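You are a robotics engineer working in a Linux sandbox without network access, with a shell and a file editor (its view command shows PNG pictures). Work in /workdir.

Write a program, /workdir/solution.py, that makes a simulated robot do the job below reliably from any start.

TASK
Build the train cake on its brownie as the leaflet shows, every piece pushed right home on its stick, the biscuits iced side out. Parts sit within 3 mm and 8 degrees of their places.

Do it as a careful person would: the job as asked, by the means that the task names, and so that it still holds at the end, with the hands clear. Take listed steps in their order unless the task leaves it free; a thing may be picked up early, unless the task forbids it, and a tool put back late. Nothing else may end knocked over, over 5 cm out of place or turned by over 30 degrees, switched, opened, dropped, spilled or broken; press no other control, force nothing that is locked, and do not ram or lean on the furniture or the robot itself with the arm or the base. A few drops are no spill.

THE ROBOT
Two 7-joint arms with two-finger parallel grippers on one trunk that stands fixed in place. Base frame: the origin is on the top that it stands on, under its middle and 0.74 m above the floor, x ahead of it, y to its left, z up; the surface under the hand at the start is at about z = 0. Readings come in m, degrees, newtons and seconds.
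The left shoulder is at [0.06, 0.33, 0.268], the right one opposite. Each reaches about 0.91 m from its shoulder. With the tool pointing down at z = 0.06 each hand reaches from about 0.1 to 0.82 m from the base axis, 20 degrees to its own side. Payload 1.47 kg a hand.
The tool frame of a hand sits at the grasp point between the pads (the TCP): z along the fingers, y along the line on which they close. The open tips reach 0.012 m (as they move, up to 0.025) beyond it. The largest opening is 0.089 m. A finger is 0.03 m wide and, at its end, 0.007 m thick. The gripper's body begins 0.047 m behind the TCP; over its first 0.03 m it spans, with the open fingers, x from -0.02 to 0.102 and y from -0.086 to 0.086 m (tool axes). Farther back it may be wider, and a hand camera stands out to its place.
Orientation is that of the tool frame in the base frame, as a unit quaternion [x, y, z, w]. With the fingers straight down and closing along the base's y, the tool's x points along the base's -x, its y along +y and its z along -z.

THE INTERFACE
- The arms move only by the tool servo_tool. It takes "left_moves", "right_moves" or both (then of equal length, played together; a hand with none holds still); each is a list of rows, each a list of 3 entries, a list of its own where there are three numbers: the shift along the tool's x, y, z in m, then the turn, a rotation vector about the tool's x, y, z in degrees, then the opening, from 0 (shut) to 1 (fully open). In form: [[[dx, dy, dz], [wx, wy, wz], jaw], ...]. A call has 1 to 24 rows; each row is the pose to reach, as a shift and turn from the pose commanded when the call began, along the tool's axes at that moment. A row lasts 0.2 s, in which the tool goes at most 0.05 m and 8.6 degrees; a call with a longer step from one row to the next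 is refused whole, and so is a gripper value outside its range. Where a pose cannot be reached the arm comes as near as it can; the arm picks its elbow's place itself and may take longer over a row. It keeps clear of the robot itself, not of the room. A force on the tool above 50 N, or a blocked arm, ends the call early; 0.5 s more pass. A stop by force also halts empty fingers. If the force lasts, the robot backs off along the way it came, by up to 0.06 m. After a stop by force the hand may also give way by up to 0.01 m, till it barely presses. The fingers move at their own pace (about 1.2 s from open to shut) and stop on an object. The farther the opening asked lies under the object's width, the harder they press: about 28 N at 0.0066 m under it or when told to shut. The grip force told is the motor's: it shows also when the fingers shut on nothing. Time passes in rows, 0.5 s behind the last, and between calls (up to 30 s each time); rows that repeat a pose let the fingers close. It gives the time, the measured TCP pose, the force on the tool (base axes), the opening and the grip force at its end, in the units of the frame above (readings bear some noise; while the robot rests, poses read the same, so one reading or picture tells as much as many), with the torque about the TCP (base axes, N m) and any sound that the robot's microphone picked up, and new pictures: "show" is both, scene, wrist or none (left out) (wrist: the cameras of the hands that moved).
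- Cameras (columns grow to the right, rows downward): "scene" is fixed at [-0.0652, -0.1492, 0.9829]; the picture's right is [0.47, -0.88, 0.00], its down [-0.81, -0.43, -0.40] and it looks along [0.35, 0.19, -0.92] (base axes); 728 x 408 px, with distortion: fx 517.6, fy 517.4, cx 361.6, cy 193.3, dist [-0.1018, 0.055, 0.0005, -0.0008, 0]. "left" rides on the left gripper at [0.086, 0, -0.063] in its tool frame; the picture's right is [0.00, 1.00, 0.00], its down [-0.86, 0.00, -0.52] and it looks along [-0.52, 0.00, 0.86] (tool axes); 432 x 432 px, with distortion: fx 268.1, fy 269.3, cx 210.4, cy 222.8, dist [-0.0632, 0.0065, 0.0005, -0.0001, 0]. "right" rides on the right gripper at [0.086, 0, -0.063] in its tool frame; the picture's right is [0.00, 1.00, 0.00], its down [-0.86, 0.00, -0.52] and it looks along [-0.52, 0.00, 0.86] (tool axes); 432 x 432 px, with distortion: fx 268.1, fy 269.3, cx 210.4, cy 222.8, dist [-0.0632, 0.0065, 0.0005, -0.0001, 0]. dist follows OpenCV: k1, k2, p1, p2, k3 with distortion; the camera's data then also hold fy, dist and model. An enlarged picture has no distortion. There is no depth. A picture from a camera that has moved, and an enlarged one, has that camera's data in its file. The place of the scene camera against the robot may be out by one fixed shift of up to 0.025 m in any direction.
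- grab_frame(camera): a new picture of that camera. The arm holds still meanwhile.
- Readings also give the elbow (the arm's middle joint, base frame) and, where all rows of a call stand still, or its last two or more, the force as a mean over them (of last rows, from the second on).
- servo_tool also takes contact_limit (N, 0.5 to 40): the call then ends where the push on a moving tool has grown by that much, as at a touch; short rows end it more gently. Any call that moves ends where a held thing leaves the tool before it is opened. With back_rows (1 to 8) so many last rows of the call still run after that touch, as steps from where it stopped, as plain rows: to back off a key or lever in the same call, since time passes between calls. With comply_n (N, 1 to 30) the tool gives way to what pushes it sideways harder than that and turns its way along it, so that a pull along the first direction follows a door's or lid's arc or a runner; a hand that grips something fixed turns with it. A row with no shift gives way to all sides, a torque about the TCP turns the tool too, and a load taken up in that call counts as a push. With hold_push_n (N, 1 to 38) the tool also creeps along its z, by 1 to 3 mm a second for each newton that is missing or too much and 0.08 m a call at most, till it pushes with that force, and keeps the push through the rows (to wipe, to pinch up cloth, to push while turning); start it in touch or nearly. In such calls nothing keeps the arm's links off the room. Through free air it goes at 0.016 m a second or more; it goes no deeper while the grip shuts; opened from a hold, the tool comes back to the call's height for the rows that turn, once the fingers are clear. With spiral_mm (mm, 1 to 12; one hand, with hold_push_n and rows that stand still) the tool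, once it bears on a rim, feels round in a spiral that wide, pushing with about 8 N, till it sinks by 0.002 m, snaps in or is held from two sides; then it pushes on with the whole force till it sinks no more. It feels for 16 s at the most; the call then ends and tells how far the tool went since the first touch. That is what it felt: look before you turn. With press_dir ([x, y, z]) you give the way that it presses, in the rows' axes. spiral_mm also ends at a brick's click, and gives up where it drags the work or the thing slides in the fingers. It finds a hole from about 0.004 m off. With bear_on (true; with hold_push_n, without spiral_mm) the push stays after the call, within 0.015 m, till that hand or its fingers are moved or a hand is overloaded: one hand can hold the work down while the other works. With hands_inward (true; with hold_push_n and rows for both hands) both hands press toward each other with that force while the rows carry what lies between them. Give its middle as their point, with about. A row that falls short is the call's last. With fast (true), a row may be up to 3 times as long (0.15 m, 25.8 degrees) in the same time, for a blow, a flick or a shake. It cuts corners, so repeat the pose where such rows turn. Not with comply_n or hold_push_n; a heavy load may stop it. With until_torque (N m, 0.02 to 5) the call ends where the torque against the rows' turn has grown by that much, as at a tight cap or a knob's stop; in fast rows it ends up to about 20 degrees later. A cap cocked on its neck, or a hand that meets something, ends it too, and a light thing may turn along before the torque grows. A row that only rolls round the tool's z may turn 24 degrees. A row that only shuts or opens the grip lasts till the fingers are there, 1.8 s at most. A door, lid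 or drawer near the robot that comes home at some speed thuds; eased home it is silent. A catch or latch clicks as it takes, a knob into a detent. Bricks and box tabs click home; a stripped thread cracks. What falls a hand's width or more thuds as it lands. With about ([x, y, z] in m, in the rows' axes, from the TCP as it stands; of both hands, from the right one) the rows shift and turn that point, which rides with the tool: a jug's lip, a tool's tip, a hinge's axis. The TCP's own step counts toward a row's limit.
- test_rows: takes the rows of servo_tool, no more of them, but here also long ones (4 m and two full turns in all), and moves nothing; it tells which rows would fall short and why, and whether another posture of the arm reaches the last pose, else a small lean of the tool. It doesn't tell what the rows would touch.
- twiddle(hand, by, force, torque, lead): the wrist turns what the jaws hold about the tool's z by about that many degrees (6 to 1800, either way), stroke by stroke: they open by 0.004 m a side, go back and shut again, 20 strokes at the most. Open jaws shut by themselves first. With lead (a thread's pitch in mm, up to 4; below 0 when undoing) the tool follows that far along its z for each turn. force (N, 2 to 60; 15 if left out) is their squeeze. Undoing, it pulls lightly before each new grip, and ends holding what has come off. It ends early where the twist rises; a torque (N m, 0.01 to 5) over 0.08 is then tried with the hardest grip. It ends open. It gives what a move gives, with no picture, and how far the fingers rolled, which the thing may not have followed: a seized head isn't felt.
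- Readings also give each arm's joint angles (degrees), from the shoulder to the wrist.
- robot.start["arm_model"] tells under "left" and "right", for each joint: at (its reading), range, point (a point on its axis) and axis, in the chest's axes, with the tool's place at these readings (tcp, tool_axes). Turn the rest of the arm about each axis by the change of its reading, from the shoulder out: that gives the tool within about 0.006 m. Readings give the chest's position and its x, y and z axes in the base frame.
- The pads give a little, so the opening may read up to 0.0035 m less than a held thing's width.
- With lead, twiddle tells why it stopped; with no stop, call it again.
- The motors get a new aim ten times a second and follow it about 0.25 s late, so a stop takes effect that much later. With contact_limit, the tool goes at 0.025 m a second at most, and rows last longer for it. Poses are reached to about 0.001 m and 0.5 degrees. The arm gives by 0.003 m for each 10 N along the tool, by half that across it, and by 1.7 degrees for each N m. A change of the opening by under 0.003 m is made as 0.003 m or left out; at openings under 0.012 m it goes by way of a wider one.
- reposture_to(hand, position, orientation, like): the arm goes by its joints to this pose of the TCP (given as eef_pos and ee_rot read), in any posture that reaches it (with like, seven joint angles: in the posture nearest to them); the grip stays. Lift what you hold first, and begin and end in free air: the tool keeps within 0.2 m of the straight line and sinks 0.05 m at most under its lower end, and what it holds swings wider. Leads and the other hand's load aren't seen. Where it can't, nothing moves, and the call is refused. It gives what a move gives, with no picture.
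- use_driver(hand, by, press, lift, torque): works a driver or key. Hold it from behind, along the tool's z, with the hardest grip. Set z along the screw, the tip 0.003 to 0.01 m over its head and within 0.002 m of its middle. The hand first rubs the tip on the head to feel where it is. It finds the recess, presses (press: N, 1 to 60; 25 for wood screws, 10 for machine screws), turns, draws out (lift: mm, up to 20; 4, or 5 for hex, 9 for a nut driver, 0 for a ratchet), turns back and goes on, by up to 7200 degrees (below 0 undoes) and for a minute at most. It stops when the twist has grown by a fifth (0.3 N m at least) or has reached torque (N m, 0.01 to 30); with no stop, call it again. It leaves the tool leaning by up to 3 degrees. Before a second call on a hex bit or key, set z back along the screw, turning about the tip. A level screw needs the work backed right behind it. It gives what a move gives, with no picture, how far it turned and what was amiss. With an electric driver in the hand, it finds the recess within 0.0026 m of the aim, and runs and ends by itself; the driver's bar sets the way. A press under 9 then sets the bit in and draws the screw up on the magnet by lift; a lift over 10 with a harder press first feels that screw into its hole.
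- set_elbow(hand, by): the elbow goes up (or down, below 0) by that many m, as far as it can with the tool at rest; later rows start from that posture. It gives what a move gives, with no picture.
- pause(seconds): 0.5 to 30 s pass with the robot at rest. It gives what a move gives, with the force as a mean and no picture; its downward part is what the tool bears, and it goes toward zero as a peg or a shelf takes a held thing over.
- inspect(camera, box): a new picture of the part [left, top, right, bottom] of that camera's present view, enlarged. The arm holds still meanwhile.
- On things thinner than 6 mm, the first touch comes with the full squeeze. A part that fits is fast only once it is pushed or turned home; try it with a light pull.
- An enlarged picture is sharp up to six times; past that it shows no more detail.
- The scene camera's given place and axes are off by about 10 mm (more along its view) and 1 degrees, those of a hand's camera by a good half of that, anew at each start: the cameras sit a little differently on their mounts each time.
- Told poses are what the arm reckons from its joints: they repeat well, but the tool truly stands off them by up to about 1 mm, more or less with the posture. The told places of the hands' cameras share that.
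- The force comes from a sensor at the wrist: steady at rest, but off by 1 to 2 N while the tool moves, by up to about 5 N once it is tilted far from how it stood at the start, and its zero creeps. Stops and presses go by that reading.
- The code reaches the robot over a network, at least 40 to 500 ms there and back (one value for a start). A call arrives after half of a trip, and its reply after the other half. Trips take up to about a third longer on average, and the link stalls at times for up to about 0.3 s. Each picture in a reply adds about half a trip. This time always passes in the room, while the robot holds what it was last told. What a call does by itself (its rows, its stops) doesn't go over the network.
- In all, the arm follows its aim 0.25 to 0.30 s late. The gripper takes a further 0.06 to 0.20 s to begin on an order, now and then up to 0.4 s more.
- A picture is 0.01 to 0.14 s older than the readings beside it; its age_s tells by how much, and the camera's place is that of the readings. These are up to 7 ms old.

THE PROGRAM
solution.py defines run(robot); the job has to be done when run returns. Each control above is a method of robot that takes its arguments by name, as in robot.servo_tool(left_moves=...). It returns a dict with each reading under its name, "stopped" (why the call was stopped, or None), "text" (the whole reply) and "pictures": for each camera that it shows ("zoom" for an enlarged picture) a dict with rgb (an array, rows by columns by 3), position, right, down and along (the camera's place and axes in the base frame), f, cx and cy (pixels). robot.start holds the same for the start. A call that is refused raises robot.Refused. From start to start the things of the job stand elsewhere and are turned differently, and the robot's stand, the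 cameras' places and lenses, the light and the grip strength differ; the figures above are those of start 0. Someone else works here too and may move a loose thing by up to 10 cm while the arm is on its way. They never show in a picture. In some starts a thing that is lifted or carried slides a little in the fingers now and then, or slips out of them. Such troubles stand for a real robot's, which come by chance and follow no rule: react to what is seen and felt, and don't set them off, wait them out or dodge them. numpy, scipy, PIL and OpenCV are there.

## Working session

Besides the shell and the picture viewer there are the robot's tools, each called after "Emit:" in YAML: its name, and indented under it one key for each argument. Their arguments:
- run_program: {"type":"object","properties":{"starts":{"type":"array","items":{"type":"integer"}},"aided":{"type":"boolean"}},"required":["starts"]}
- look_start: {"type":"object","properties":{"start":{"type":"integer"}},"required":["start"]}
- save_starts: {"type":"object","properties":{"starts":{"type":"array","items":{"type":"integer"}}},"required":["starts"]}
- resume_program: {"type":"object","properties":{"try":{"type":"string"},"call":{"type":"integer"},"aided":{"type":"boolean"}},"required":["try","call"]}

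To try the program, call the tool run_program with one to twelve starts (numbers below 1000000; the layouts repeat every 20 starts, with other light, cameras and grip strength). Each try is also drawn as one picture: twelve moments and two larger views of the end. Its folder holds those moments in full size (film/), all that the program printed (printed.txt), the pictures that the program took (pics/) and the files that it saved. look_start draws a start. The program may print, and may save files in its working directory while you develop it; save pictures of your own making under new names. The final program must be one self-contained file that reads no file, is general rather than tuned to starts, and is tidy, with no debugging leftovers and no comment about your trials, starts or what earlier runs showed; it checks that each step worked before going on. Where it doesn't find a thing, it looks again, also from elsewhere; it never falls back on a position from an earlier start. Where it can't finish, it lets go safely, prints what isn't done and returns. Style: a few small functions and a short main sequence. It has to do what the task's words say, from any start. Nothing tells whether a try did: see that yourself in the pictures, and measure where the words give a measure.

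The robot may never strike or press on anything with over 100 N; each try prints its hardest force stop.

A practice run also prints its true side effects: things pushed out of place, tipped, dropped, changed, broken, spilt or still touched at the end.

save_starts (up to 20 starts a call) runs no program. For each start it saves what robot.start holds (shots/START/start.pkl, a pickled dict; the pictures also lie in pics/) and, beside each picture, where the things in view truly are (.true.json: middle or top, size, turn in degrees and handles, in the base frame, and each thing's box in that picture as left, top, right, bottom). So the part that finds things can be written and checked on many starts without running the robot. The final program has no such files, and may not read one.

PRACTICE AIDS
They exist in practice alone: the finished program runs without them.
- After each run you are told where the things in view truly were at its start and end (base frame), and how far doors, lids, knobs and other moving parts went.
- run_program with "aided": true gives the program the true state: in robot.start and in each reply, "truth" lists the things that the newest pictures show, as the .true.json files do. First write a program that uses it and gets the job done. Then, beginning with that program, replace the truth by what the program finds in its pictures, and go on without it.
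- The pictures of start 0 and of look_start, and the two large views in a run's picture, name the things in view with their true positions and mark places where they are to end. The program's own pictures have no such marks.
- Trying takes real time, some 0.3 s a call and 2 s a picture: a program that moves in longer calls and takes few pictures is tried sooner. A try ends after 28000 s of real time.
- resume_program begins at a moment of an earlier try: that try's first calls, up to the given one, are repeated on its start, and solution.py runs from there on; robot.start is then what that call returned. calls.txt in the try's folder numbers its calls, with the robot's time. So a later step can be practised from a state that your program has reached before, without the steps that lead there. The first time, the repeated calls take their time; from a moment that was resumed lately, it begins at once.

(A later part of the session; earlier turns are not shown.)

```bash
cd /workdir; for n in 103 104 105 106 110 111 112; do echo == $n; grep -E "TROUBLE|no plan 2|nudge|touched|refused" runs/053_start$n/log.txt | cut -c1-150; done; awk '/===== right buffer/,/===== boiler door/' runs/053_start106/log.txt | grep -v "flips\|evidence\|confirm\|(d0" | cut -c1-170 | head -120
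```

```text
== 103
== 104
== 105
1181   touched [1.1 0.3 1.5] [0.5 0.2 0.6]
1594 no plan 2 538
1597 no plan 2 541
== 106
1140 no plan 2 2126
1353 TROUBLE stopped in row 7 (right hand): the held thing left the tool; the commanded pose is now the measured one
2007 no plan 2 136
2008 no plan 2 48
2008 no plan 2 48
== 110
== 111
== 112
 924 ===== right buffer 323.10 498.00
 937   recheck ring sweet 0.70 @[205.1 346.0 33.1] d<[-0.6 2.2 -3.5] [-0.3 -2.7 -2.6]>
 944 plan left 8.22 grasp 3.47 strain [1.4 0.9] crowd [1.1 1.4] checks 810 <[219.4 344.5 52.4] az -6 lean 7 to -6> <[150.0 44.1 58.2] az -179 lean 15 to 92>
 960   grip 16.10 21.3/19.3 21.3/18.8 21.3/19.1 21.3/19.7
 965   in hand 0.77 6 @[-12.4 -0.3 20.6] d<[0.0 -0.3 0.1] [-0.0 5.2 -0.0]> 19.40
 966 plan left 11.78 grasp 0 strain [0.8] crowd [11.0] checks 15 <[147.8 43.9 56.7] az -177 lean 16 to 111>
 982   in hand 0.83 6 @[-12.4 -0.4 20.0] d<[0.0 -0.2 -0.6] [-0.0 0.1 -0.1]> 19.00
 984   base 0.55 @[256.1 21.7 69.4] d<[2.4 1.3 0.8] [0.1 0.0 -0.1]> [55.2 54.9]
 989   in hand 0.79 6 @[-12.4 -0.2 20.0] d<[0.0 0.2 -0.0] [-0.0 -0.7 -0.0]> 18.80
 990   base 0.60 @[255.6 21.2 69.9] d<[-0.5 -0.5 0.5] [0.0 0.0 0.1]> [59.6 60.4]
 996     out 21.40 push 0.11 side [0.0 -0.3 -0.2] g 19.10 [-0.3 0.0 -0.1]
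 997     out 18.40 push 0.01 side [0.0 -0.2 -0.0] g 18.70 [-0.3 -0.1 0.0]
 999     out 15.40 push 0.21 side [0.0 -0.2 0.1] g 19.30 [-0.1 0.2 0.1]
1002     out 12.40 push 1.90 side [0.0 -0.2 -0.9] g 19.20 [-0.6 -0.0 -0.3]
1004     out 3.00 push 1.49 side [-0.0 0.3 -2.5] g 19.20 [-0.1 0.3 -0.4]
1007     out 1.50 push 1.20 side [0.0 -0.2 -1.1] g 18.90 [0.3 -0.2 -0.1]
1011     out 0.00 push 0.20 side [-0.0 0.0 0.1] g 19.00 [-0.1 -0.4 0.0]
1014     out -1.50 push 0.20 side [-0.0 0.0 0.1] g 19.50 [0.0 -0.5 0.0]
1017     out -3 push 0.11 side [0.0 -0.2 0.2] g 19.20 [-0.4 0.4 -0.2]
1017   felt to -3
1022   base 0.61 @[265.9 21.5 69.5] d<[10.4 0.5 -0.4] [0.2 -0.1 -0.5]> [36.5 60.7]
1023   seated right buffer 0.63 5 <[0.2 -0.4 -10.3] [1.2 -0.9 0.0]>
1037   base 0.68 @[264.6 21.6 69.8] d<[-1.4 -0.2 0.3] [-0.2 0.1 0.1]> [68.2 67.9]
1037   seated right buffer 0.74 5 <[0.7 0.6 -9.6] [-0.1 -3.3 -0.0]>
1043 plan left 2.97 grasp 2.07 strain [0.1] crowd [0.8] checks 815 <[161.1 40.7 53.2] az 1 lean 0 to -179>
1066   grip 16.10 21.3/19.4 21.3/19.3 21.3/19.5 21.3/18.5
1067   in hand 0.74 6 @[11.9 -0.1 13.8] d<[-0.0 -0.1 -0.7] [-0.0 3.5 -0.3]> 18.50
1079     out 6.63 push 0.59 side [-0.0 0.3 1.0] g 19.70 [-0.0 -0.2 0.3]
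1083     out 3.63 push 0.09 side [-0.0 0.3 2.0] g 19.70 [0.3 0.2 0.2]
1087     out 3.00 push -0.20 side [0.0 -0.2 -0.1] g 19.80 [0.3 0.2 0.0]
1089     out 1.50 push 0.20 side [0.0 -0.2 -0.3] g 19.10 [-0.3 -0.0 -0.3]
1093     out 0.00 push 4.70 side [-0.0 -0.0 0.9] g 19.20 [-1.1 -0.1 -0.2]
1093   felt to 0.00
1100   base 0.94 @[264.3 21.6 69.5] d<[-0.2 0.1 -0.3] [0.1 -0.1 -0.2]> [94.3]
1101   seated right buffer 0.52 5 <[-0.0 -0.0 1.0] [-0.0 -0.2 0.0]>
1115   base 0.70 @[265.0 21.8 69.7] d<[0.7 0.3 0.3] [-0.0 -0.1 0.1]> [70.4 70.2]
1115   seated right buffer 0.95 1 <[0.8 -0.2 1.5] [0.0 -0.1 -0.0]>
1115 ===== left buffer 673.30 507.40
1132   recheck ring sweet 0.85 @[194.8 -295.0 34.5] d<[1.3 0.8 0.3] [-0.1 -7.3 0.3]>
1140 no plan 2 2126
1148 plan right 4.93 grasp 2.21 strain [0.7 0.8] crowd [0.4 0.9] checks 258 <[191.3 -295.0 57.2] az -0 lean 16 to -0> <[164.1 -6.7 60.9] az 5 lean 21 to -43>
1167   grip 16.10 21.3/19.2 21.3/19.2 21.3/19.9 21.3/19.5
1172   in hand 0.96 1 @[9.4 0.1 22.2] d<[0.1 0.1 0.7] [-0.1 0.1 -0.3]> 19.60
1172 no plan 1 16
1173 plan right 1.62 grasp 0 strain [0.8] crowd [0.8] checks 7 <[164.4 -6.9 62.1] az 5 lean 21 to -44>
1186   in hand 0.83 6 @[9.4 0.0 21.4] d<[-0.1 -0.1 -0.7] [-0.0 -0.5 -0.2]> 19.20
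1187   base 0.97 @[264.2 20.6 68.4] d<[-0.8 -1.3 -1.4] [-0.0 0.1 -0.2]> [97.0]
1192   in hand 0.87 6 @[9.4 -0.1 22.0] d<[0.0 -0.2 0.5] [-0.0 0.4 -0.1]> 19.00
1193   base 0.96 @[264.4 20.6 68.3] d<[0.1 0.1 -0.1] [0.0 0.1 0.0]> [95.7]
1199     out 21.40 push -0.01 side [-0.0 0.5 -0.4] g 19.30 [0.2 -0.1 -0.2]
1200     out 18.40 push 0.19 side [-0.0 0.4 -0.0] g 19.40 [0.3 0.7 -0.3]
1203     out 15.40 push 0.09 side [-0.0 0.4 -0.4] g 19.40 [0.1 0.1 0.7]
1209     out 12.40 push -0.11 side [-0.0 0.4 -1.4] g 19.30 [-0.1 -0.3 0.2]
1213     out 6.46 push 0.09 side [-0.0 0.6 -0.5] g 19.50 [-0.2 0.4 0.3]
1213   felt to 6.46
1218   base 0.96 @[264.3 20.6 68.2] d<[-0.3 -0.2 -0.1] [-0.2 0.1 0.3]> [96.2]
1219   seated left buffer 0.88 1 <[-0.1 0.0 5.3] [0.1 0.2 0.0]>
1231   base 0.71 @[264.7 21.0 68.2] d<[0.3 0.8 -0.0] [0.4 0.0 -0.2]> [70.9 70.8]
1232   seated left buffer 0.95 3 <[0.7 0.6 6.5] [0.9 0.2 -0.0]>
1239 plan right 3.01 grasp 2.07 strain [0.1] crowd [0.8] checks 869 <[161.8 -1.4 51.8] az 1 lean 0 to 1>
1257   grip 16.10 21.6/19.2 21.6/18.8 21.6/18.9 21.6/19.2
1258   in hand 0.48 6 @[12.0 0.0 14.4] d<[-0.0 0.0 -0.5] [0.0 -0.5 -0.0]> 19.20
1264     out 3.53 push 0.30 side [0.0 -0.1 0.1] g 19.30 [0.2 -0.3 -0.1]
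1265     out 3.00 push 0.10 side [0.0 -0.1 0.3] g 18.90 [-0.4 -0.3 -0.1]
1269     out 1.50 push 0.30 side [0.0 -0.3 -0.1] g 19.20 [0.3 0.3 0.0]
1272     out 0.00 push 0.30 side [0.0 -0.1 0.2] g 18.80 [-0.2 0.2 -0.2]
1276     out -1.50 push 4.70 side [0.0 0.2 1.4] g 19.00 [-1.5 0.1 -0.1]
1276   felt to -1.50
1285   base 0.95 @[264.4 20.9 67.8] d<[-0.0 -0.4 -0.3] [-0.3 -0.2 0.2]> [95.3]
1287   seated left buffer 0.74 5 <[0.0 0.0 -0.2] [-0.0 -0.1 -0.0]>
1287 ===== boiler 681.00 820.30
1311   recheck boiler 0.78 @[382.8 185.9 32.8] d<[0.9 0.4 -0.5] [-0.8 2.0 0.4]>
1317 plan right 2.27 grasp 0.00 strain [1.0 0.9] crowd [0.1 0.2] checks 7 <[386.2 178.9 35.3] az 115 lean 0 to 43> <[239.4 20.5 82.0] az -179 lean 0 to 138>
1342   grip 47.20 48.1/2.6 48.1/3.2 48.1/3.8 48.1/2.7
1353 TROUBLE stopped in row 7 (right hand): the held thing left the tool; the commanded pose is now the measured one
1362 plan right 0.90 grasp 0 strain [0.9] crowd [0.0] checks 2 <[320.0 192.3 44.4] az 90 lean 0 to -134>
1400   recheck boiler 0.76 @[382.4 186.0 32.7] d<[65.6 -21.2 2.8] [-0.4 1.0 112.8]>
1406 plan right 2.30 grasp 0.00 strain [1.1 0.9] crowd [0.2 0.2] checks 7 <[385.4 178.8 35.3] az 113 lean 1 to 78> <[239.4 20.5 82.0] az -179 lean 0 to 138>
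1427   grip 47.20 48.3/1.7 48.3/1.9 48.3/1.4 48.3/2.2
1437   grip 46.30 47.5/2.7 47.5/2.8 47.5/3.0 47.5/2.9
1442   holes 0.43
1442   in hand 0.88 1 @[9.0 0.1 3.4] d<[1.0 0.1 -0.6] [-0.8 -0.6 -0.1]> 2.30
1444 plan right 1.06 grasp 0 strain [0.9] crowd [0.2] checks 2 <[240.6 20.5 82.8] az -179 lean 1 to 78>
1456   holes 0.47
1456   in hand 0.80 12 @[9.4 0.3 5.6] d<[0.3 0.2 2.2] [-1.3 -0.1 -0.1]> 2.20
1458   base 0.85 @[264.5 21.0 67.9] d<[-0.1 0.1 0.1] [0.0 0.2 -0.1]> [84.7]
1464   holes 0.53
1464   in hand 0.81 12 @[9.0 0.1 5.9] d<[-0.4 -0.2 0.4] [-0.2 0.2 -0.1]> 2.40
1466   base 0.85 @[264.7 20.9 67.9] d<[0.1 -0.2 -0.1] [0.0 0.0 -0.0]> [85.4]
1472     out 24.40 push 0.20 side [-0.2 0.1 0.0] g 2.30 [-0.1 -0.4 -0.4]
1473     out 21.40 push 0.20 side [-0.2 0.1 0.0] g 2.60 [0.1 -0.3 0.2]
1476     out 18.40 push 0.10 side [-0.1 0.7 0.0] g 2.10 [0.2 -0.1 0.2]
1480     out 15.40 push 0.30 side [-0.0 0.1 0.0] g 2.10 [0.1 -0.1 -0.1]
1485     out 3.00 push 1.90 side [-0.8 2.0 0.0] g 1.00 [-0.9 -0.2 0.4]
1493     out 1.50 push 2.80 side [-0.1 -2.6 -0.0] g 2.10 [-0.4 -0.5 0.0]
1497     out 1.50 push 1.80 side [-0.1 -0.8 -0.0] g 2.20 [-0.5 0.2 0.1]
1501     out 0.00 push 2.90 side [-0.4 -0.2 0.0] g 2.00 [-0.4 0.3 0.5]
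1501   felt to 0.00
1507   base 0.76 @[264.4 20.8 68.2] d<[0.0 -0.0 0.3] [0.0 -0.2 0.1]> [75.8]
1509   seated boiler 0.89 1 <[0.3 -0.1 -0.1] [0.1 0.1 -0.0]>
1509 ===== boiler door 952.60 1030.60
```

```bash
cd /workdir && ls && wc -l src/*.py && cat src/b_things.py
```

```text
__pycache__
build.sh
ch.pkl
ch2.pkl
debug.py
dev.py
dev_collect.py
dg.py
ed.py
eyes.pkl
fc.py
geo.py
gr.py
ih.py
ih2.py
ihall.py
ihl.py
lib0.py
lib1.py
lib2.py
m.py
m2.py
m3.py
m4.py
m5.py
measure.py
mont.py
parts0.py
pics
rp.py
runs
shots
sl.py
solution.py
src
st.py
start0
t1.py
t10.py
t11.py
t12.py
t13.py
t14.py
t15.py
t16.py
t17.py
t18.py
t19.py
t2.py
t20.py
t21.py
t22.py
t23.py
t24.py
t25.py
t26.py
t27.py
t28.py
t29.py
t3.py
t30.py
t31.py
t32.py
t33.py
t34.py
t35.py
t36.py
t37.py
t38.py
t39.py
t3s.py
t4.py
t40.py
t41.py
t42.py
t43.py
t44.py
t45.py
t46.py
t47.py
t48.py
t49.py
t5.py
t50.py
t51.py
t52.py
t6.py
t7.py
t8.py
t9.py
v
x1.py
x2.py
x20.py
x3.py
x4.py
x5.py
x6.py
x_drop.py
x_funnel.py
x_g2.py
x_g3.py
x_grip.py
x_park.py
x_stuck.py
xbuild.sh
xlib.py
  169 src/a_geometry.py
  299 src/b_things.py
  313 src/c_vision.py
  182 src/d_arm.py
  227 src/e_scene.py
  167 src/f_plan.py
  432 src/g_job.py
 1789 total
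# ---------------------------------------------------------------- what the things look like

def add_stick(shape, foot, axis, length, paint='white'):
    shape.lathe(foot, axis, [(0, 3), (length - 4.2, 3), (length, 1.2)], paint, [2])


def add_spot(shape, middle, axis, radius, paint='dark', height=0.05):
    shape.lathe(middle, axis, [(0, radius), (height, radius)], paint, [1])


def chassis_shape():
    """The brownie on its blue track; x points to the train's front, the origin lies on the table."""
    s = Shape(3)
    s.box([-119.2, -74.5, 0], [119.2, 74.5, 12], 'blue')
    for x in range(-105, 106, 30):
        s.box([x - 5, -66, 11.8], [x + 5, 66, 12.4], 'tan')
    s.box([-92.7, -32.9, 25], [84.6, 32.9, 55.6], 'brown')
    for side in (1, -1):
        for x, z in ((47, 36.4), (-57, 42.4)):
            s.lathe([x, side * 32.9, z], side * EY, [(0, 6.8), (4.8, 6.8)], 'white', [0, 1])
            add_stick(s, [x, side * 37.7, z], side * EY, 16.3)
        add_stick(s, [84.6, side * 21, 38.1], EX, 19.4)
        add_stick(s, [-60, side * 16, 55.6], EZ, 81.4)
        add_stick(s, [25 + side * 27, 0, 55.6], EZ, 22.4)
    return s


def disc_shape(radius, half, paint, icing=None):
    """A biscuit or ring sweet; z points out of the iced side."""
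    s = Shape(2)
    profile = [(-half, radius - 1.2), (1.2 - half, radius), (half - 1.2, radius), (half, radius - 1.2)]
    s.lathe([0, 0, 0], EZ, profile, paint, range(4))
    add_spot(s, [0, 0, -half], -EZ, 4.2, 'hole')
    if icing:
        add_spot(s, [0, 0, half], EZ, radius - (3.5 if icing == 'red' else 3), icing, 0.7)
        add_spot(s, [0, 0, half + 0.7], EZ, 4.55, 'hole')
    else:
        add_spot(s, [0, 0, half], EZ, 4.2, 'hole')
    return s


def boiler_shape():
    s = Shape(2.5)
    s.lathe([0, 0, 0], EX, [(-52, 27), (52, 27)], 'green', [0, 1])
    for x in (-46, 0, 46):
        s.lathe([x, 0, 0], EX, [(-2.1, 27.6), (2.1, 27.6)], 'yellow', [0, 1])
    for end in (1, -1):
        add_spot(s, [end * 52, 0, 0], end * EX, 22.4, 'tan', 0.3)
        add_spot(s, [end * 27, 0, 26.7], EZ, 3.35, height=0.35)
    add_stick(s, [52, 0, 2], EX, 16)
    return s


def cab_shape():
    s = Shape(2.5)
    s.box([-25.55, -27.75, 0], [25.55, 27.75, 67.6], 'red')
    for side in (1, -1):
        add_spot(s, [0, side * 16, 67.6], EZ, 3.7)
        for inset, proud, paint in ((0, 1, 'yellow'), (1.9, 1.05, 'glass')):
            s.box([side * 25.55, inset - 18.8, 39.5 + inset], [side * (25.55 + proud), 18.8 - inset, 62.6 - inset], paint)
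            s.box([inset - 16.9, side * 27.75, 36 + inset], [16.9 - inset, side * (27.75 + proud), 59 - inset], paint)
    return s


def roof_shape():
    s = Shape(2)
    s.box([-27.6, -34.7, 0], [27.6, 34.7, 9.2], 'brown')
    s.lathe([0, 0, 9.2], EZ, [(0, 6.4), (10.8, 6.4), (12.8, 4.9)], 'yellow', [0, 2])
    for side in (1, -1):
        add_spot(s, [0, side * 16, 9.2], EZ, 4)
        s.box([side * 21 - 1, -31, 9.2], [side * 21 + 1, 31, 10.2], 'white')
    return s


def gumdrop_shape():
    s = Shape(1.2, smooth=True)
    s.lathe([0, 0, 0], EZ, [(0, 11.5), (11, 11.5), (18, 8), (20.2, 1.4)], 'orange', range(4))
    add_stick(s, [0, 0, 0], -EZ, 20, 'pale')
    return s


def funnel_shape():
    s = Shape(1.5)
    s.lathe([0, 0, 0], EZ, [(0, 9), (18, 9), (34, 16)], 'wafer', [0])
    s.lathe([0, 0, 0], EZ, [(34, 16.1), (40.2, 16.1)], 'brown', [0, 1])
    s.cones.append((EZ * 40.2 * MM, EZ, 7 * MM, 12 * MM, 10 * MM, 'white'))
    add_stick(s, [0, 0, 0], -EZ, 20, 'pale')
    return s


def board_shape(side):
    """A cake board with its holders and its block; x points away from the robot."""
    s = Shape(4)
    s.box([-115, -125, 0], [115, 125, 8], 'white')
    for x, y in [(-80, -85 * side), (-80, 0)] + [(-5, -80)] * (side < 0):
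        s.box([x - 11, y - 22, 8], [x + 11, y + 22, 16], 'tan')
        s.box([x - 9, y - 10, 16], [x + 9, y + 10, 25], 'tan')
    s.box([-91, 80 * side - 11, 8], [-69, 80 * side + 11, 25], 'tan')
    s.box([59, 85 * side - 16, 8], [91, 85 * side + 16, 32], 'tan')
    add_spot(s, [75, 85 * side, 32], EZ, 3.4)
    return s


def plan_view_shape():
    """The leaflet's picture of the cake from above; x runs up the page from the middle of its foot."""
    s = Shape(3)
    s.box([14, -180, 0], [83, -70, 0.2], 'blue')
    s.box([35, -138, 0], [62, -88, 0.4], 'green')
    s.box([33, -166, 0], [64, -141, 0.4], 'brown')
    return s


def leaflet_shape(thickness):
    s = plan_view_shape()
    s.box([0, -210, -thickness], [305, 210, 0], 'white')
    return s


def wall_shape():
    """The raised edge of the table behind the leaflet."""
    s = Shape(200)
    s.box([0, -700, 0], [100, 700, 270], 'dark')
    return s


def stand_shape():
    """The robot's columns and its camera pole, with the room that it keeps round them."""
    s = Shape(50)
    s.box([-25, -31, 0], [78, 31, 108], 'dark')
    for x, y, radius, height in ((60, 330, 65, 300), (60, -330, 65, 300), (-25, 0, 35, 900)):
        s.lathe([x, y, 0], EZ, [(0, radius), (height, radius)], 'dark')
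    return s


def finger_reach(opening):
    """How far (mm) the fingertips stand beyond the TCP; they swing on a parallelogram."""
    return np.sqrt(58 ** 2 - (opening / 2 - 7) ** 2) - 33


def hand_boxes(opening):
    """The gripper in the tool frame (mm): two corners and the spacing of test points for each box."""
    half, tip = opening / 2, finger_reach(opening)
    finger = [([-15, half, tip - 9], [15, half + 7, tip], 3.5), ([-15, half, tip - 43], [15, half + 14, tip - 9], 5),
              ([-11, half, tip - 56], [11, half + 28, tip - 43], 8), ([-11, 0, -85], [11, min(half + 50, 87), tip - 56], 10)]
    mirrored = [(np.multiply(a, [1, -1, 1]), np.multiply(b, [1, -1, 1]), step) for a, b, step in finger]
    return finger + mirrored + [([-24, -52, -70], [32, 52, -45], 10), ([-45, -52, -150], [37, 52, -70], 18),
                                ([-57, -25, -120], [-30, 25, -80], 14), ([32, -18, -110], [112, 18, -46], 10),
                                ([-40, -40, -270], [40, 40, -150], 30), ([-60, -60, -320], [60, 60, -270], 40)]


def hand_shape(opening):
    s = Shape(50)
    for a, b, _ in hand_boxes(opening / MM)[:9]:
        s.box(a, b, 'dark')
    return s


@functools.lru_cache
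def hand_points(opening):
    """Points all over the hand, and how far each must keep from a thing to stand for its patch."""
    points, margins = [], []
    for a, b, step in hand_boxes(opening / MM):
        grid = np.stack(np.meshgrid(*[np.linspace(p, q, int(abs(p - q) / step) + 2) for p, q in zip(a, b)]), -1)
        skin = np.ones(grid.shape[:3], bool)
        skin[1:-1, 1:-1, 1:-1] = False
        points.append(grid[skin] * MM)
        margins.append(np.full(skin.sum(), 0.3 * step * MM))
    return np.concatenate(points), np.concatenate(margins)


class Thing:
    """A shape at a place. Its evidence tells how clearly it has been seen which way round it is."""

    def __init__(self, shape, T, kind=None):
        self.shape, self.T, self.kind, self.evidence = shape, T, kind, 0

    def at(self, T):
        return Thing(self.shape, T, self.kind)

    @property
    def centre(self):
        return apply(self.T, self.shape.centre)

    @property
    def heart(self):
        return apply(self.T, self.kind.heart)

    @property
    def points(self):
        return apply(self.T, self.shape.outline(EZ + EX)[0])

    def overlaps(self, others):
        return any(other.distance(self.heart[None])[0] < 3 * MM for other in others)

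    def cast(self, eye, rays):
        back = inv(self.T)
        return self.shape.cast(apply(back, eye), rays @ back[:3, :3].T)

    def distance(self, points):
        return self.shape.distance(apply(inv(self.T), points))


def grasps(middle, closing, approach, width, leans, offsets, depths, cost=0):
    """Ways to hold a thing at a point (mm): the tool's pose on it, its width there, and how awkward that is.

    The hand leans about the closing line; the point lies an offset beside the pads' middle, a depth from their tips.
    """
    axes = pose(np.array(middle) * MM, np.array([np.cross(closing, approach), closing, approach]).T)
    return [Grasp(axes @ turn(EY, lean) @ turn(EZ, side) @ shift(offset, 0, depth - finger_reach(width)), width * MM,
                  cost + (offset / 10) ** 4 + 0.7 * depths.index(depth))
            for lean, side, offset, depth in itertools.product(leans, (0, 180), offsets, depths)]


def steepness(T):
    """How much from above (up to 1) the hand's camera sees a piece, given the tool's pose on that."""
    return unit(apply(T, CAMERA))[2]


def showing_stick(holds):
    """Those grasps in which the hand's camera sees a piece's stick; the more from the side, the better."""
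    slopes = [steepness(grasp.T) for grasp in holds]
    return [grasp._replace(cost=grasp.cost + 20 * max(0, slope - 0.45)) for grasp, slope in zip(holds, slopes) if slope < 0.8]


def sparing(point, holds):
    """Those grasps in which the pads keep off a point (mm) of the thing."""
    places = [apply(inv(grasp.T), np.array(point) * MM) / MM for grasp in holds]
    return [grasp for grasp, (x, _, z) in zip(holds, places) if abs(x) > 15 or z > finger_reach(grasp.width / MM)]


Grasp = collections.namedtuple('Grasp', 'T width cost')


class Kind:
    """A sort of thing: its shape and telling paint, the ways it may rest, as (turn, height in mm), and be held.

    flip turns it into a pose that looks much the same; twin, into one that is just as good. A thing with a front
    differs from its flip on that face alone, which may bear icing. A soft thing is squeezed by few mm, and by more only if the grip
    stays under the least force (N) that carries it.
    """

    def __init__(self, name, shape, paint, rests, holds=(), flip=None, twin=None, front=None, icing=None, squeeze=None, least=0):
        self.name, self.shape, self.paint, self.grasps, self.front, self.icing = name, shape, paint, holds, front, icing
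        self.squeeze, self.soft, self.least = squeeze or 4.5, squeeze is not None, least
        self.rests = [shift(0, 0, height) @ T for T, height in rests]
        self.flips, self.twins = [[LEVEL] + [T] * (T is not None) for T in (flip, twin)]
        self.round = not shape.boxes and all(axis[2] for _, axis, *_ in shape.cones)
        self.pegged = self.round and self.soft
        self.heart = shape.centre + self.pegged * 10 * MM * EZ

    def alike(self, T, step=15):
        """All poses that are as good as T; round things are spun from where their y lies level."""
        level = np.degrees(np.arctan2(T[2, 1], T[2, 0]))
        spins = [turn(EZ, level + spin) for spin in range(0, 360, step)] if self.round else [LEVEL]
        return [T @ spin @ twin for spin in spins for twin in self.twins]


LEVEL, UPENDED, REVERSED, CROSSWISE = np.eye(4), turn(EX, 180), turn(EZ, 180), turn(EZ, 90)
OFFSETS = (0, 5, -5, 9, -9)
TURNING = 100  # the cost of a grasp that serves only to set a fallen piece up again


def disc_kind(name, radius, half, paint, icing, holder):
    rests = [(turn(EY, 90), holder), (LEVEL, half + 7), (UPENDED, half + 7), (turn(EY, 90), radius + 4)]
    holds = grasps([0, 0, 0], EY, EX, 2 * radius - 1.4, range(-75, 76, 15), (0, 7, -7, 9.5, -9.5, 12, -12), (11, 7, 4))
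    holds += grasps([0, 0, 0], EY, EX, 2 * radius - 1.4, (30, 45, -30, -45), (12.8, -12.8), [2.2], 2)
    holds += grasps([0, 0, 0], EY, EX, 2 * radius - 1.4, (90, -90), [0], [2.5], 2)
    sides = dict(flip=UPENDED, front=EZ, icing=icing) if icing else dict(twin=UPENDED)
    return Kind(name, disc_shape(radius, half, paint, icing), paint, rests, holds, **sides)


CHASSIS = Kind('brownie', chassis_shape(), 'blue', [(LEVEL, 0)], flip=REVERSED)
LEAFLET = Kind('leaflet', plan_view_shape(), 'blue', [(turn(EY, -60), 0)])
LARGE = disc_kind('large wheel', 27.9, 5, 'tan', 'red', 43)
SMALL = disc_kind('small wheel', 21.9, 5, 'tan', 'red', 37)
RING = disc_kind('ring sweet', 11, 6.5, 'pink', None, 35)
BISCUIT = disc_kind('chocolate biscuit', 24.85, 4.5, 'brown', 'yellow', 40)
BOILER = Kind('boiler', boiler_shape(), 'green', [(LEVEL, 30)], flip=REVERSED, front=EX, squeeze=6.8, least=1.9, holds=[
    grasp for x in (0, 12, -12, 24, -24) for roll in (0, 15, -15, 30, -30) for lean in range(-30, 31, 15)
    for grasp in grasps([x, 0, 0], turn(EX, roll)[:3, 1], -turn(EX, roll)[:3, 2], 54, [lean], [0], (19, 15, 11, 8),
                        (x / 7) ** 2 + abs(lean) / 2 + abs(roll) / 8)])
CAB = Kind('cab', cab_shape(), 'red', [(LEVEL, 6), (turn(EY, 90), 31), (UPENDED, 73)],
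           grasps([0, 0, 67.6], EX, -EZ, 52, (0, 15, -15, 30, -30), (0, 8, -8), (22, 19, 13.5, 11))
           + grasps([0, 0, 34], EX, -EZ, 52, range(-180, 180, 15), [0], (10, 5), TURNING)
           + grasps([0, 0, 34], EY, -EZ, 56.5, range(-180, 180, 15), [0], (10, 5), TURNING),
           flip=CROSSWISE, twin=REVERSED, squeeze=6.5, least=1.8)
ROOF = Kind('roof', roof_shape(), 'brown', [(LEVEL, 6)], flip=CROSSWISE, twin=REVERSED, holds=[
    grasp for closing, width in ((EY, 69.2), (EX, 55))
    for grasp in grasps([0, 0, 9.2], closing, -EZ, width, (0, 10, -10), (0, 9, -9), (6.5, 4.5))])
GUMDROP = Kind('gumdrop', gumdrop_shape(), 'orange', [(turn(EY, 93), 15), (LEVEL, 28), (UPENDED, 23)],
               showing_stick(grasps([0, 0, 7], EY, -EZ, 23, (0, 22, 34, *range(45, 151, 15)), OFFSETS, (8, 5, 3, 1.5))),
               flip=shift(0, 0, 18) @ UPENDED, squeeze=4)
FUNNEL = Kind('funnel', funnel_shape(), 'wafer', [(turn(EY, 78), 13), (turn(EY, 105), 28), (UPENDED, 44), (LEVEL, 32)],
              showing_stick(grasps([0, 0, 37], EY, -EZ, 31.5, range(0, 121, 15), OFFSETS, (10, 6))
                            + sparing([0, 0, 17], grasps([0, 0, 6], EY, -EZ, 18, range(60, 151, 15), OFFSETS, (7, 4), 3))),
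              squeeze=2.5)
PLAINEST_FIRST = [BOILER, CAB, LARGE, ROOF, FUNNEL, BISCUIT, SMALL, GUMDROP, RING]
```

```bash
cd /workdir && cat src/g_job.py
```

```text
# ---------------------------------------------------------------- taking and leaving a piece

def grip(arm, piece, width):
    """Closes the fingers on a piece, which they bring to their middle. A grip that is too light is made anew."""
    for more in (0, 0.9):
        if more:
            arm.set_jaw(width + 11 * MM)
        arm.set_jaw(width - (piece.kind.squeeze + more) * MM)
        if arm.steady_grip() >= piece.kind.least:
            break
    if not arm.gripping():
        arm.set_jaw(width + 11 * MM)
        raise Trouble(f'the fingers found no {piece.kind.name}')
    arm.load, arm.held, arm.width = piece, inv(arm.T) @ piece.T, width
    arm.held[1, 3] -= apply(arm.held, piece.kind.heart)[1]


def release(arm):
    """Opens the fingers and draws them back from the piece."""
    arm.load = None
    arm.set_jaw(arm.width + 6 * MM)
    arm.move(arm.aim @ shift(0, 0, -45), step=0.01)


def come_down(scene, arm, T, thing):
    """Brings the hand to a pose near a thing, unless the thing is seen from above to have been moved."""
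    *way, _ = scene.way(arm, T)
    if apart(arm.aim, T)[0] > 0.06:
        scene.make_room(arm)
        arm.move(*way)
        scene.confirm(thing, arm.look(thing))
        arm.move(T, step=0.02)
    else:
        scene.travel(arm, T)


def close_in(arm, T):
    """Slides the open fingers round a piece. If their tips meet the ground just before, they stay a little higher."""
    try:
        arm.move(T @ shift(0, 0, -30), T, step=0.005, contact_limit=5)
    except Trouble:
        note('  touched', (arm.T - T)[:3, 3] * 1e3, arm.get('contact_force'))
        if apart(arm.T, T)[0] > 3 * MM:
            raise
        arm.move(lifted(arm.T, MM))


def take(scene, arm, piece, grasp):
    """Brings the hand over a piece, makes sure that it is still there, and grips it."""
    arm.set_jaw(grasp.width + 11 * MM)
    come_down(scene, arm, piece.T @ grasp.T @ shift(0, 0, -45), piece)
    view = arm.look(piece)
    piece.T, arm.aim = scene.confirm(piece, view), arm.T
    dump(view, [piece], scene.others(piece))
    try:
        close_in(arm, piece.T @ grasp.T)
        grip(arm, piece, grasp.width)
    except Trouble:
        arm.refused.append(piece.T @ grasp.T)
        arm.move(arm.aim @ shift(0, 0, -45), step=0.01)
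        raise


def sight_load(scene, arm):
    """Sees how the piece sits in the fingers. A hard one slides along them or downward; a soft one also swivels."""
    piece, closing = arm.load, arm.held[1, :3]
    squash = pose(0, np.eye(3) - piece.kind.soft * max(0, 1 - arm.get('opening') / arm.width) * np.outer(closing, closing))
    views, pads, finds = [arm.look(piece)], arm.T @ shift(0, 0, 18), []
    slides = [(0, 0, 0, 1.5), (0, 0, 0, 4), (0, 0, 0, 8), (0, 4, 0, 3), (0, 9, 0, 5), (0, -6, 0, 5)]
    if piece.kind.soft:
        slides += [(7, 0, 0, 5), (-7, 0, 0, 5)] + [(0, 0, angle, 6 if abs(angle) > 20 else 4) for angle in (12, -12, 28, -28)]
    doubt = (3 if piece.kind.soft else 0.15 + 2 * abs(arm.T[2, 0]), 0.5, 3, 2, 8, 2)
    for x, z, angle, reach in slides:
        guess = piece.at(pads @ shift(x, 0, z) @ turn(EY, angle) @ inv(pads) @ arm.T @ arm.held @ squash)
        finds.append(fit(guess, views, scene.others(), doubt, np.geomspace(reach, 0.5, 6), pads[:3, :3]))
        if finds[-1][1] > 0.88:
            break
    found, quality = max(finds, key=lambda find: find[1] + 0.04 * (find is finds[0]))
    T = found.T @ inv(squash)
    if piece.kind is BOILER:
        T, contrast = roll_by_holes(T, views[0])
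        note('  holes', contrast)
        quality *= contrast > 0.2
    note('  in hand', quality, len(finds), Thing(piece.shape, inv(arm.T) @ T), piece.at(arm.held), arm.get('grasp_force'))
    dump(views[0], [found])
    if quality < 0.25 or not arm.gripping():
        raise Trouble(f'the {piece.kind.name} is not to be seen in the fingers')
    piece.T, arm.held = T, inv(arm.T) @ T
    if piece.kind.pegged and (quality < 0.6 or steepness(inv(arm.held)) > 0.87):
        raise Trouble(f'the stick of the {piece.kind.name} is not to be seen')


def pick_up(scene, piece, plan):
    """Takes and lifts a piece, then sees how it sits in the fingers, and which way round."""
    arm, piece.T = plan.arm, plan.places[0]
    take(scene, arm, piece, plan.grasp)
    arm.move(lifted(arm.aim, 0.035), step=0.005)
    sight_load(scene, arm)
    if piece.kind.front is not None:
        scene.accept(piece, piece, [arm.look(piece)])
        arm.held = inv(arm.T) @ piece.T


def feel_along(arm, home, axis, start, end, limit):
    """Slides the load along the axis from start to end, in mm before the tool pose home, till it meets limit (N).

    It gives way to what pushes it sideways. Returns how far out it stopped.
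    """
    arm.rest()
    idle, give, out = arm.get('contact_force'), np.zeros(3), start
    while out > end:
        out = max(end, out - (1.5 if out < 3.5 else min(out - 3, 3 if start - out < 11 else 20)))
        for _ in range(3):
            arm.move(pose(axis * out * MM + give) @ home)
            force = arm.get('contact_force') - idle
            push = force @ axis
            sideways = force - push * axis
            give += sideways * 0.25 * MM * (np.linalg.norm(sideways) > 1)
            note('    out', out, 'push', push, 'side', sideways, 'g', arm.get('grasp_force'), (arm.T - arm.aim)[:3, 3] * 1e3)
            if push < limit or np.linalg.norm(sideways) < max(1.5, 0.5 * push):
                break
        if push > limit:
            break
    note('  felt to', out)
    return out


def lay_down(scene, arm):
    """Lays the load down where there is room, if possible in the way from which it is best taken."""
    piece = arm.load
    if plan := choose_laying(scene, piece):
        home = plan.places[0] @ inv(arm.held)
    else:
        spot = roomy_spots(scene, piece)[0]
        home = hand_pose(0, np.degrees(rotvec(arm.bearing(spot)[:3, :3])[2]))
        home = pose(spot + [0, 0, 0.006 - apply(home, arm.bulk()[0])[:, 2].min()]) @ home
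    scene.travel(arm, lifted(home, 0.04))
    arm.move(lifted(home, 0.006), step=0.005, contact_limit=5)
    feel_along(arm, lifted(home, -0.006), EZ, 12, -6, 1.2)
    release(arm)


def free_hands(scene):
    """After trouble: lays down what a hand still holds, and notes where a lost piece will have fallen."""
    for arm in scene.arms:
        with contextlib.suppress(Trouble):
            if arm.load and arm.gripping():
                lay_down(scene, arm)
        with contextlib.suppress(Trouble):
            if arm.load and not arm.gripping():
                arm.load.T, arm.load.evidence = pose(arm.load.centre * [1, 1, 0]) @ arm.load.kind.rests[0], 0
                release(arm)
            scene.rise(arm)


# ---------------------------------------------------------------- the job

HOME = 1.5  # how far (mm) a piece may seem to stand off its seat


class Step:
    """A piece's seat on the brownie or the boiler (mm). It slides on against its own z, over a travel (mm).

    Let go of up to so many mm short of the seat, it still stays on.
    """

    def __init__(self, name, kind, on, position, attitude, travel, short):
        self.name, self.kind, self.on, self.seat = name, kind, on, shift(position) @ attitude
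        self.travel, self.shorts = travel, (0, 0.68 * short, short)

    def base(self, scene):
        return next(thing for thing in scene.train if thing.kind is self.on)


STEPS = [Step('front right wheel', SMALL, CHASSIS, (47, -42.7, 36.4), turn(EX, 90), 16.3, 8),
         Step('rear right wheel', LARGE, CHASSIS, (-57, -42.7, 42.4), turn(EX, 90), 16.3, 8),
         Step('front left wheel', SMALL, CHASSIS, (47, 42.7, 36.4), turn(EX, -90), 16.3, 8),
         Step('rear left wheel', LARGE, CHASSIS, (-57, 42.7, 42.4), turn(EX, -90), 16.3, 8),
         Step('right buffer', RING, CHASSIS, (91.1, -21, 38.1), turn(EY, 90), 19.4, 9.5),
         Step('left buffer', RING, CHASSIS, (91.1, 21, 38.1), turn(EY, 90), 19.4, 9.5),
         Step('boiler', BOILER, CHASSIS, (25, 0, 80.2), LEVEL, 22.4, 10),
         Step('boiler door', BISCUIT, BOILER, (56.8, 0, 2), turn(EY, 90), 16, 8),
         Step('cab', CAB, CHASSIS, (-60, 0, 56), LEVEL, 81.4, 10),
         Step('roof', ROOF, CHASSIS, (-60, 0, 124.3), LEVEL, 13.5, 6),
         Step('dome', GUMDROP, BOILER, (-27, 0, 25.8), LEVEL, 20, 12),
         Step('funnel', FUNNEL, BOILER, (27, 0, 26), LEVEL, 20, 12)]

BOILER_SEAT = next(step.seat for step in STEPS if step.kind is BOILER)


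def sight_base(scene, base, views):
    """Corrects the place of the brownie or the boiler from views of it; tells whether it is still there."""
    guess = base if base.kind is CHASSIS else base.at(scene.train[0].T @ BOILER_SEAT)
    finds = []
    for doubt, reaches in ((2, (5, 3, 2, 1.2, 0.7)), (8, (13, 10, 7, 4, 2, 1.2, 0.7))):
        finds.append(fit(guess, views, scene.others(base), (doubt, doubt, 0.7, 0.2, 0.2, 0.7 * doubt), reaches, base.T[:3, :3]))
        if finds[0][1] > 0.75:
            break
    found, quality = max(finds, key=lambda find: find[1] + 0.05 * (find is finds[0]))
    note('  base', quality, found, guess, [find[1] * 100 for find in finds])
    dump(views[0], [found], scene.others(base))
    if quality > 0.35:
        scene.put(base, found.T)
    return quality > 0.35


def line_up(scene, arm, step):
    """Brings the load before the tip of its stick. Gives the piece's seat, and how far short (mm) the hand must stop."""
    base = step.base(scene)
    for _ in range(5):
        for short in step.shorts:
            stop = seating(scene, arm.load, step, short)
            if plan := choose(scene, stop):
                break
        else:
            break
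        place = inv(base.T) @ plan.places[0]
        planned = stop.path(base.T @ place @ inv(arm.held))[0]
        try:
            come_down(scene, arm, lifted(planned, 0.03), scene.train[0])
            sight_load(scene, arm)
            if not sight_base(scene, base, [arm.look(base)]):
                raise Moved(f'the {base.kind.name} has been moved')
        except Moved:
            scene.locate(scene.train[0])
            continue
        before = stop.path(base.T @ place @ inv(arm.held))[0]
        if within(before, planned, 6, 6):
            arm.aim = arm.T
            arm.move(lifted(before, 0.03), before, step=0.005, contact_limit=5)
            return pose(-stop.axis * short * MM) @ base.T @ place, short
    raise Trouble(f'the {step.name} cannot be lined up')


def slide_on(scene, arm, step, home, axis, short):
    """Slides the load along its stick; tells whether it went on. A piece that can swivel is watched for a miss."""
    start, entered, held = step.travel + 5, step.travel - 6, arm.held
    try:
        if arm.load.kind.pegged:
            out = feel_along(arm, home, axis, start, entered, 2.3)
            sight_load(scene, arm)
            if out > entered or not within(arm.held, held, 4, 14):
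                return False
            start = entered
        return feel_along(arm, home, axis, start, short or -3, 2.3) < step.travel - 7
    except Trouble:
        if arm.gripping():
            arm.move(pose(axis * (step.travel + 5) * MM) @ home, step=0.004)
        raise


def leave_on(scene, arm):
    """Lets go of the load, which counts as part of the train till its seat is checked."""
    scene.loose.remove(arm.load)
    scene.train.append(arm.load)
    release(arm)


def push_on(scene, arm, step):
    """Puts the load on its stick, and lets go of it once it is as far on as the hand can bring it."""
    base, piece, start = step.base(scene), arm.load, step.travel + 5
    for _ in range(3):
        seat, short = line_up(scene, arm, step)
        seat = inv(base.T) @ seat
        sight_load(scene, arm)
        sight_base(scene, base, [arm.look(base)])
        home, axis, arm.aim = base.T @ seat @ inv(arm.held), (base.T @ step.seat)[:3, 2], arm.T
        if not within(pose(axis * start * MM) @ home, arm.T, 10, 10):
            continue
        arm.move(pose(axis * start * MM) @ home)
        if slide_on(scene, arm, step, home, axis, short):
            return leave_on(scene, arm)
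        arm.move(pose(axis * start * MM) @ home, step=0.004)
    raise Trouble(f'the {step.name} does not go on')


def push_home(scene, piece, step, gap):
    """Grips a piece that stands off its seat by gap (mm) anew, sets it straight and pushes it home."""
    plan = choose(scene, seating(scene, piece, step))
    if plan is None:
        raise Trouble(f'the {step.name} cannot be reached')
    arm, seat, axis = plan.arm, plan.places[0], (step.base(scene).T @ step.seat)[:3, 2]
    piece.T = min(piece.kind.alike(piece.T), key=lambda T: apart(T, seat)[1])
    take(scene, arm, piece, plan.grasp._replace(T=inv(piece.T) @ pose(axis * gap * MM) @ seat @ plan.grasp.T))
    try:
        if not piece.kind.soft:
            sight_load(scene, arm)
            arm.move(pose(piece.T[:3, 3], seat[:3, :3]) @ inv(arm.held))
        feel_along(arm, pose(-axis * gap * MM) @ arm.aim, axis, gap, -3, 3.2)
    finally:
        release(arm)


def standing_off(scene, piece, step, views, least):
    """How far (mm) a piece stands off its seat; infinite unless the least share of its edges shows it on its stick."""
    seat, others, finds = step.base(scene).T @ step.seat, scene.others(piece), []
    place = min(piece.kind.alike(seat), key=lambda T: apart(T, piece.T)[1])
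    for gap, reach in ((0, 1.5), (0, 4), (4, 4), (8, 4), (12, 4)):
        guess = piece.at(pose(seat[:3, 2] * gap * MM) @ place)
        finds.append(fit(guess, views, others, (0.7, 0.7, 4, 3, 3, 2), np.geomspace(reach, 0.6, 5), seat[:3, :3]))
        if finds[-1][1] > 0.85:
            break
    found, quality = max(finds, key=lambda find: find[1])
    note('  seated', step.name, quality, len(finds), inv(place) @ found.T)
    dump(views[0], [found], others)
    if quality < least:
        return np.inf
    piece.T = found.T
    return (inv(seat) @ found.T)[2, 3] / MM


def check_seat(scene, piece, step):
    """How far (mm) a piece stands off its seat: seen from where a hand is, and from better places if in doubt."""
    base, arm = step.base(scene), min(scene.arms, key=lambda arm: apart(arm.T, piece.T)[0])
    sight_base(scene, base, [arm.look(base)])
    gap = standing_off(scene, piece, step, [arm.look(piece)], 0.55)
    if gap > HOME:
        wide, close = zip(*[(arm.look(base), arm.look(piece)) for arm in scene.circle(piece.centre, 0.25, 2, piece)])
        if not sight_base(scene, base, wide):
            scene.locate(scene.train[0])
            raise Trouble('the brownie has been moved')
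        gap = standing_off(scene, piece, step, close, 0.7 if piece.kind is GUMDROP else 0.45)
    return gap


def move_aside(scene, piece):
    """Lays a piece down at a roomy spot, if a hand can take it; tells whether it could."""
    if plan := choose_laying(scene, piece, taking(scene, piece)):
        pick_up(scene, piece, plan)
        lay_down(scene, plan.arm)
    return plan is not None


def nudge(scene, piece):
    """Pushes a piece into the open with the shut fingers, if they get behind it; tells whether they do."""
    if plan := choose_push(scene, piece):
        arm, (above, behind, end), push = plan
        note('  nudge', arm.side, behind, push * 1e3)
        arm.set_jaw(0)
        come_down(scene, arm, above, piece)
        with contextlib.suppress(Trouble):
            arm.move(behind, end, step=0.005, contact_limit=4)
            piece.T = pose(push) @ piece.T
        arm.move(pose(-0.1 * push) @ arm.aim, lifted(arm.aim, 0.1), step=0.01)
    return plan is not None


def make_way(scene, piece, seat):
    """Frees a piece that no grasp brings to its seat: shifts the piece itself, or what lies next to it or to the seat."""
    crowded = piece.centre[None] if choose(scene, seat) else seat.places[:1, :3, 3]
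    near = sorted(set(scene.loose) - {piece}, key=lambda thing: thing.distance(crowded)[0])[:1]
    things = [thing for thing in [piece] + near if thing.distance(crowded)[0] < piece.shape.radius + 0.05]
    for shift_it, thing in itertools.product((move_aside, nudge), things):
        if thing is not piece:
            scene.locate(thing)
        if shift_it(scene, thing):
            return
    raise Trouble(f'the {piece.kind.name} is out of reach')


def bring(scene, piece, step):
    """Puts a piece on its stick or, where no grasp serves for that, makes way for the next try."""
    scene.locate_with_neighbours(piece)
    start = taking(scene, piece)
    for short in sorted(step.shorts, reverse=piece.kind is CAB):  # a deep hold on the cab ends above the boiler
        if plan := choose(scene, start, seating(scene, piece, step, short)):
            pick_up(scene, piece, plan)
            return push_on(scene, plan.arm, step)
    make_way(scene, piece, seating(scene, piece, step))


def mount(scene, piece, step):
    """Works on a step till its piece is seen to be home."""
    for _ in range(12):
        try:
            if piece in scene.loose:
                bring(scene, piece, step)
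            if piece in scene.train:
                gap = check_seat(scene, piece, step)
                if gap <= HOME:
                    return
                if gap < np.inf:
                    push_home(scene, piece, step, gap)
                else:
                    scene.train.remove(piece)
                    scene.loose.append(piece)
        except Trouble as trouble:
            note('TROUBLE', trouble)
            arm, seat = scene.holder(piece), step.base(scene).T @ step.seat
            with contextlib.suppress(Trouble):
                if arm and piece in scene.loose and np.hypot(*(piece.T - seat)[:2, 3]) < 0.025 and not arm.gripping():
                    piece.T = seat
                    leave_on(scene, arm)
            free_hands(scene)
    raise Trouble(f'the {step.name} could not be put on')


def allot(scene):
    """The piece for each step: of two alike, the nearer one."""
    pieces = {}
    for step in STEPS:
        spare = [piece for piece in scene.loose if piece.kind is step.kind and piece not in pieces.values()]
        pieces[step] = min(spare, key=lambda piece: apart(piece.T, scene.train[0].T @ step.seat)[0])
    return pieces


def unseated(scene, pieces):
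    """Looks at the train from both sides; gives the steps whose pieces do not seem to be home."""
    brownie = scene.train[0]
    views = [scene.glance(arm, brownie.centre, azimuth, 25, 0.3) for arm in scene.arms for azimuth in (40, 110)]
    sight_base(scene, brownie, views)
    return [step for step, piece in pieces.items() if standing_off(scene, piece, step, views, 0.35) > 2]


def run(robot):
    scene, todo = Scene(robot), list(STEPS)
    try:
        scene.survey([step.kind for step in STEPS])
        pieces = allot(scene)
        for final in (False, True):
            while todo:
                note('=====', todo[0].name, scene.arms[0].read['time'], scene.arms[1].read['time'])
                mount(scene, pieces[todo[0]], todo[0])
                todo.pop(0)
            todo = [] if final else unseated(scene, pieces)
    except Trouble as trouble:
        print(f'Stopped: {trouble}. Not done: {", ".join(step.name for step in todo)}.')
    with contextlib.suppress(Trouble):
        free_hands(scene)
        scene.make_room()
```

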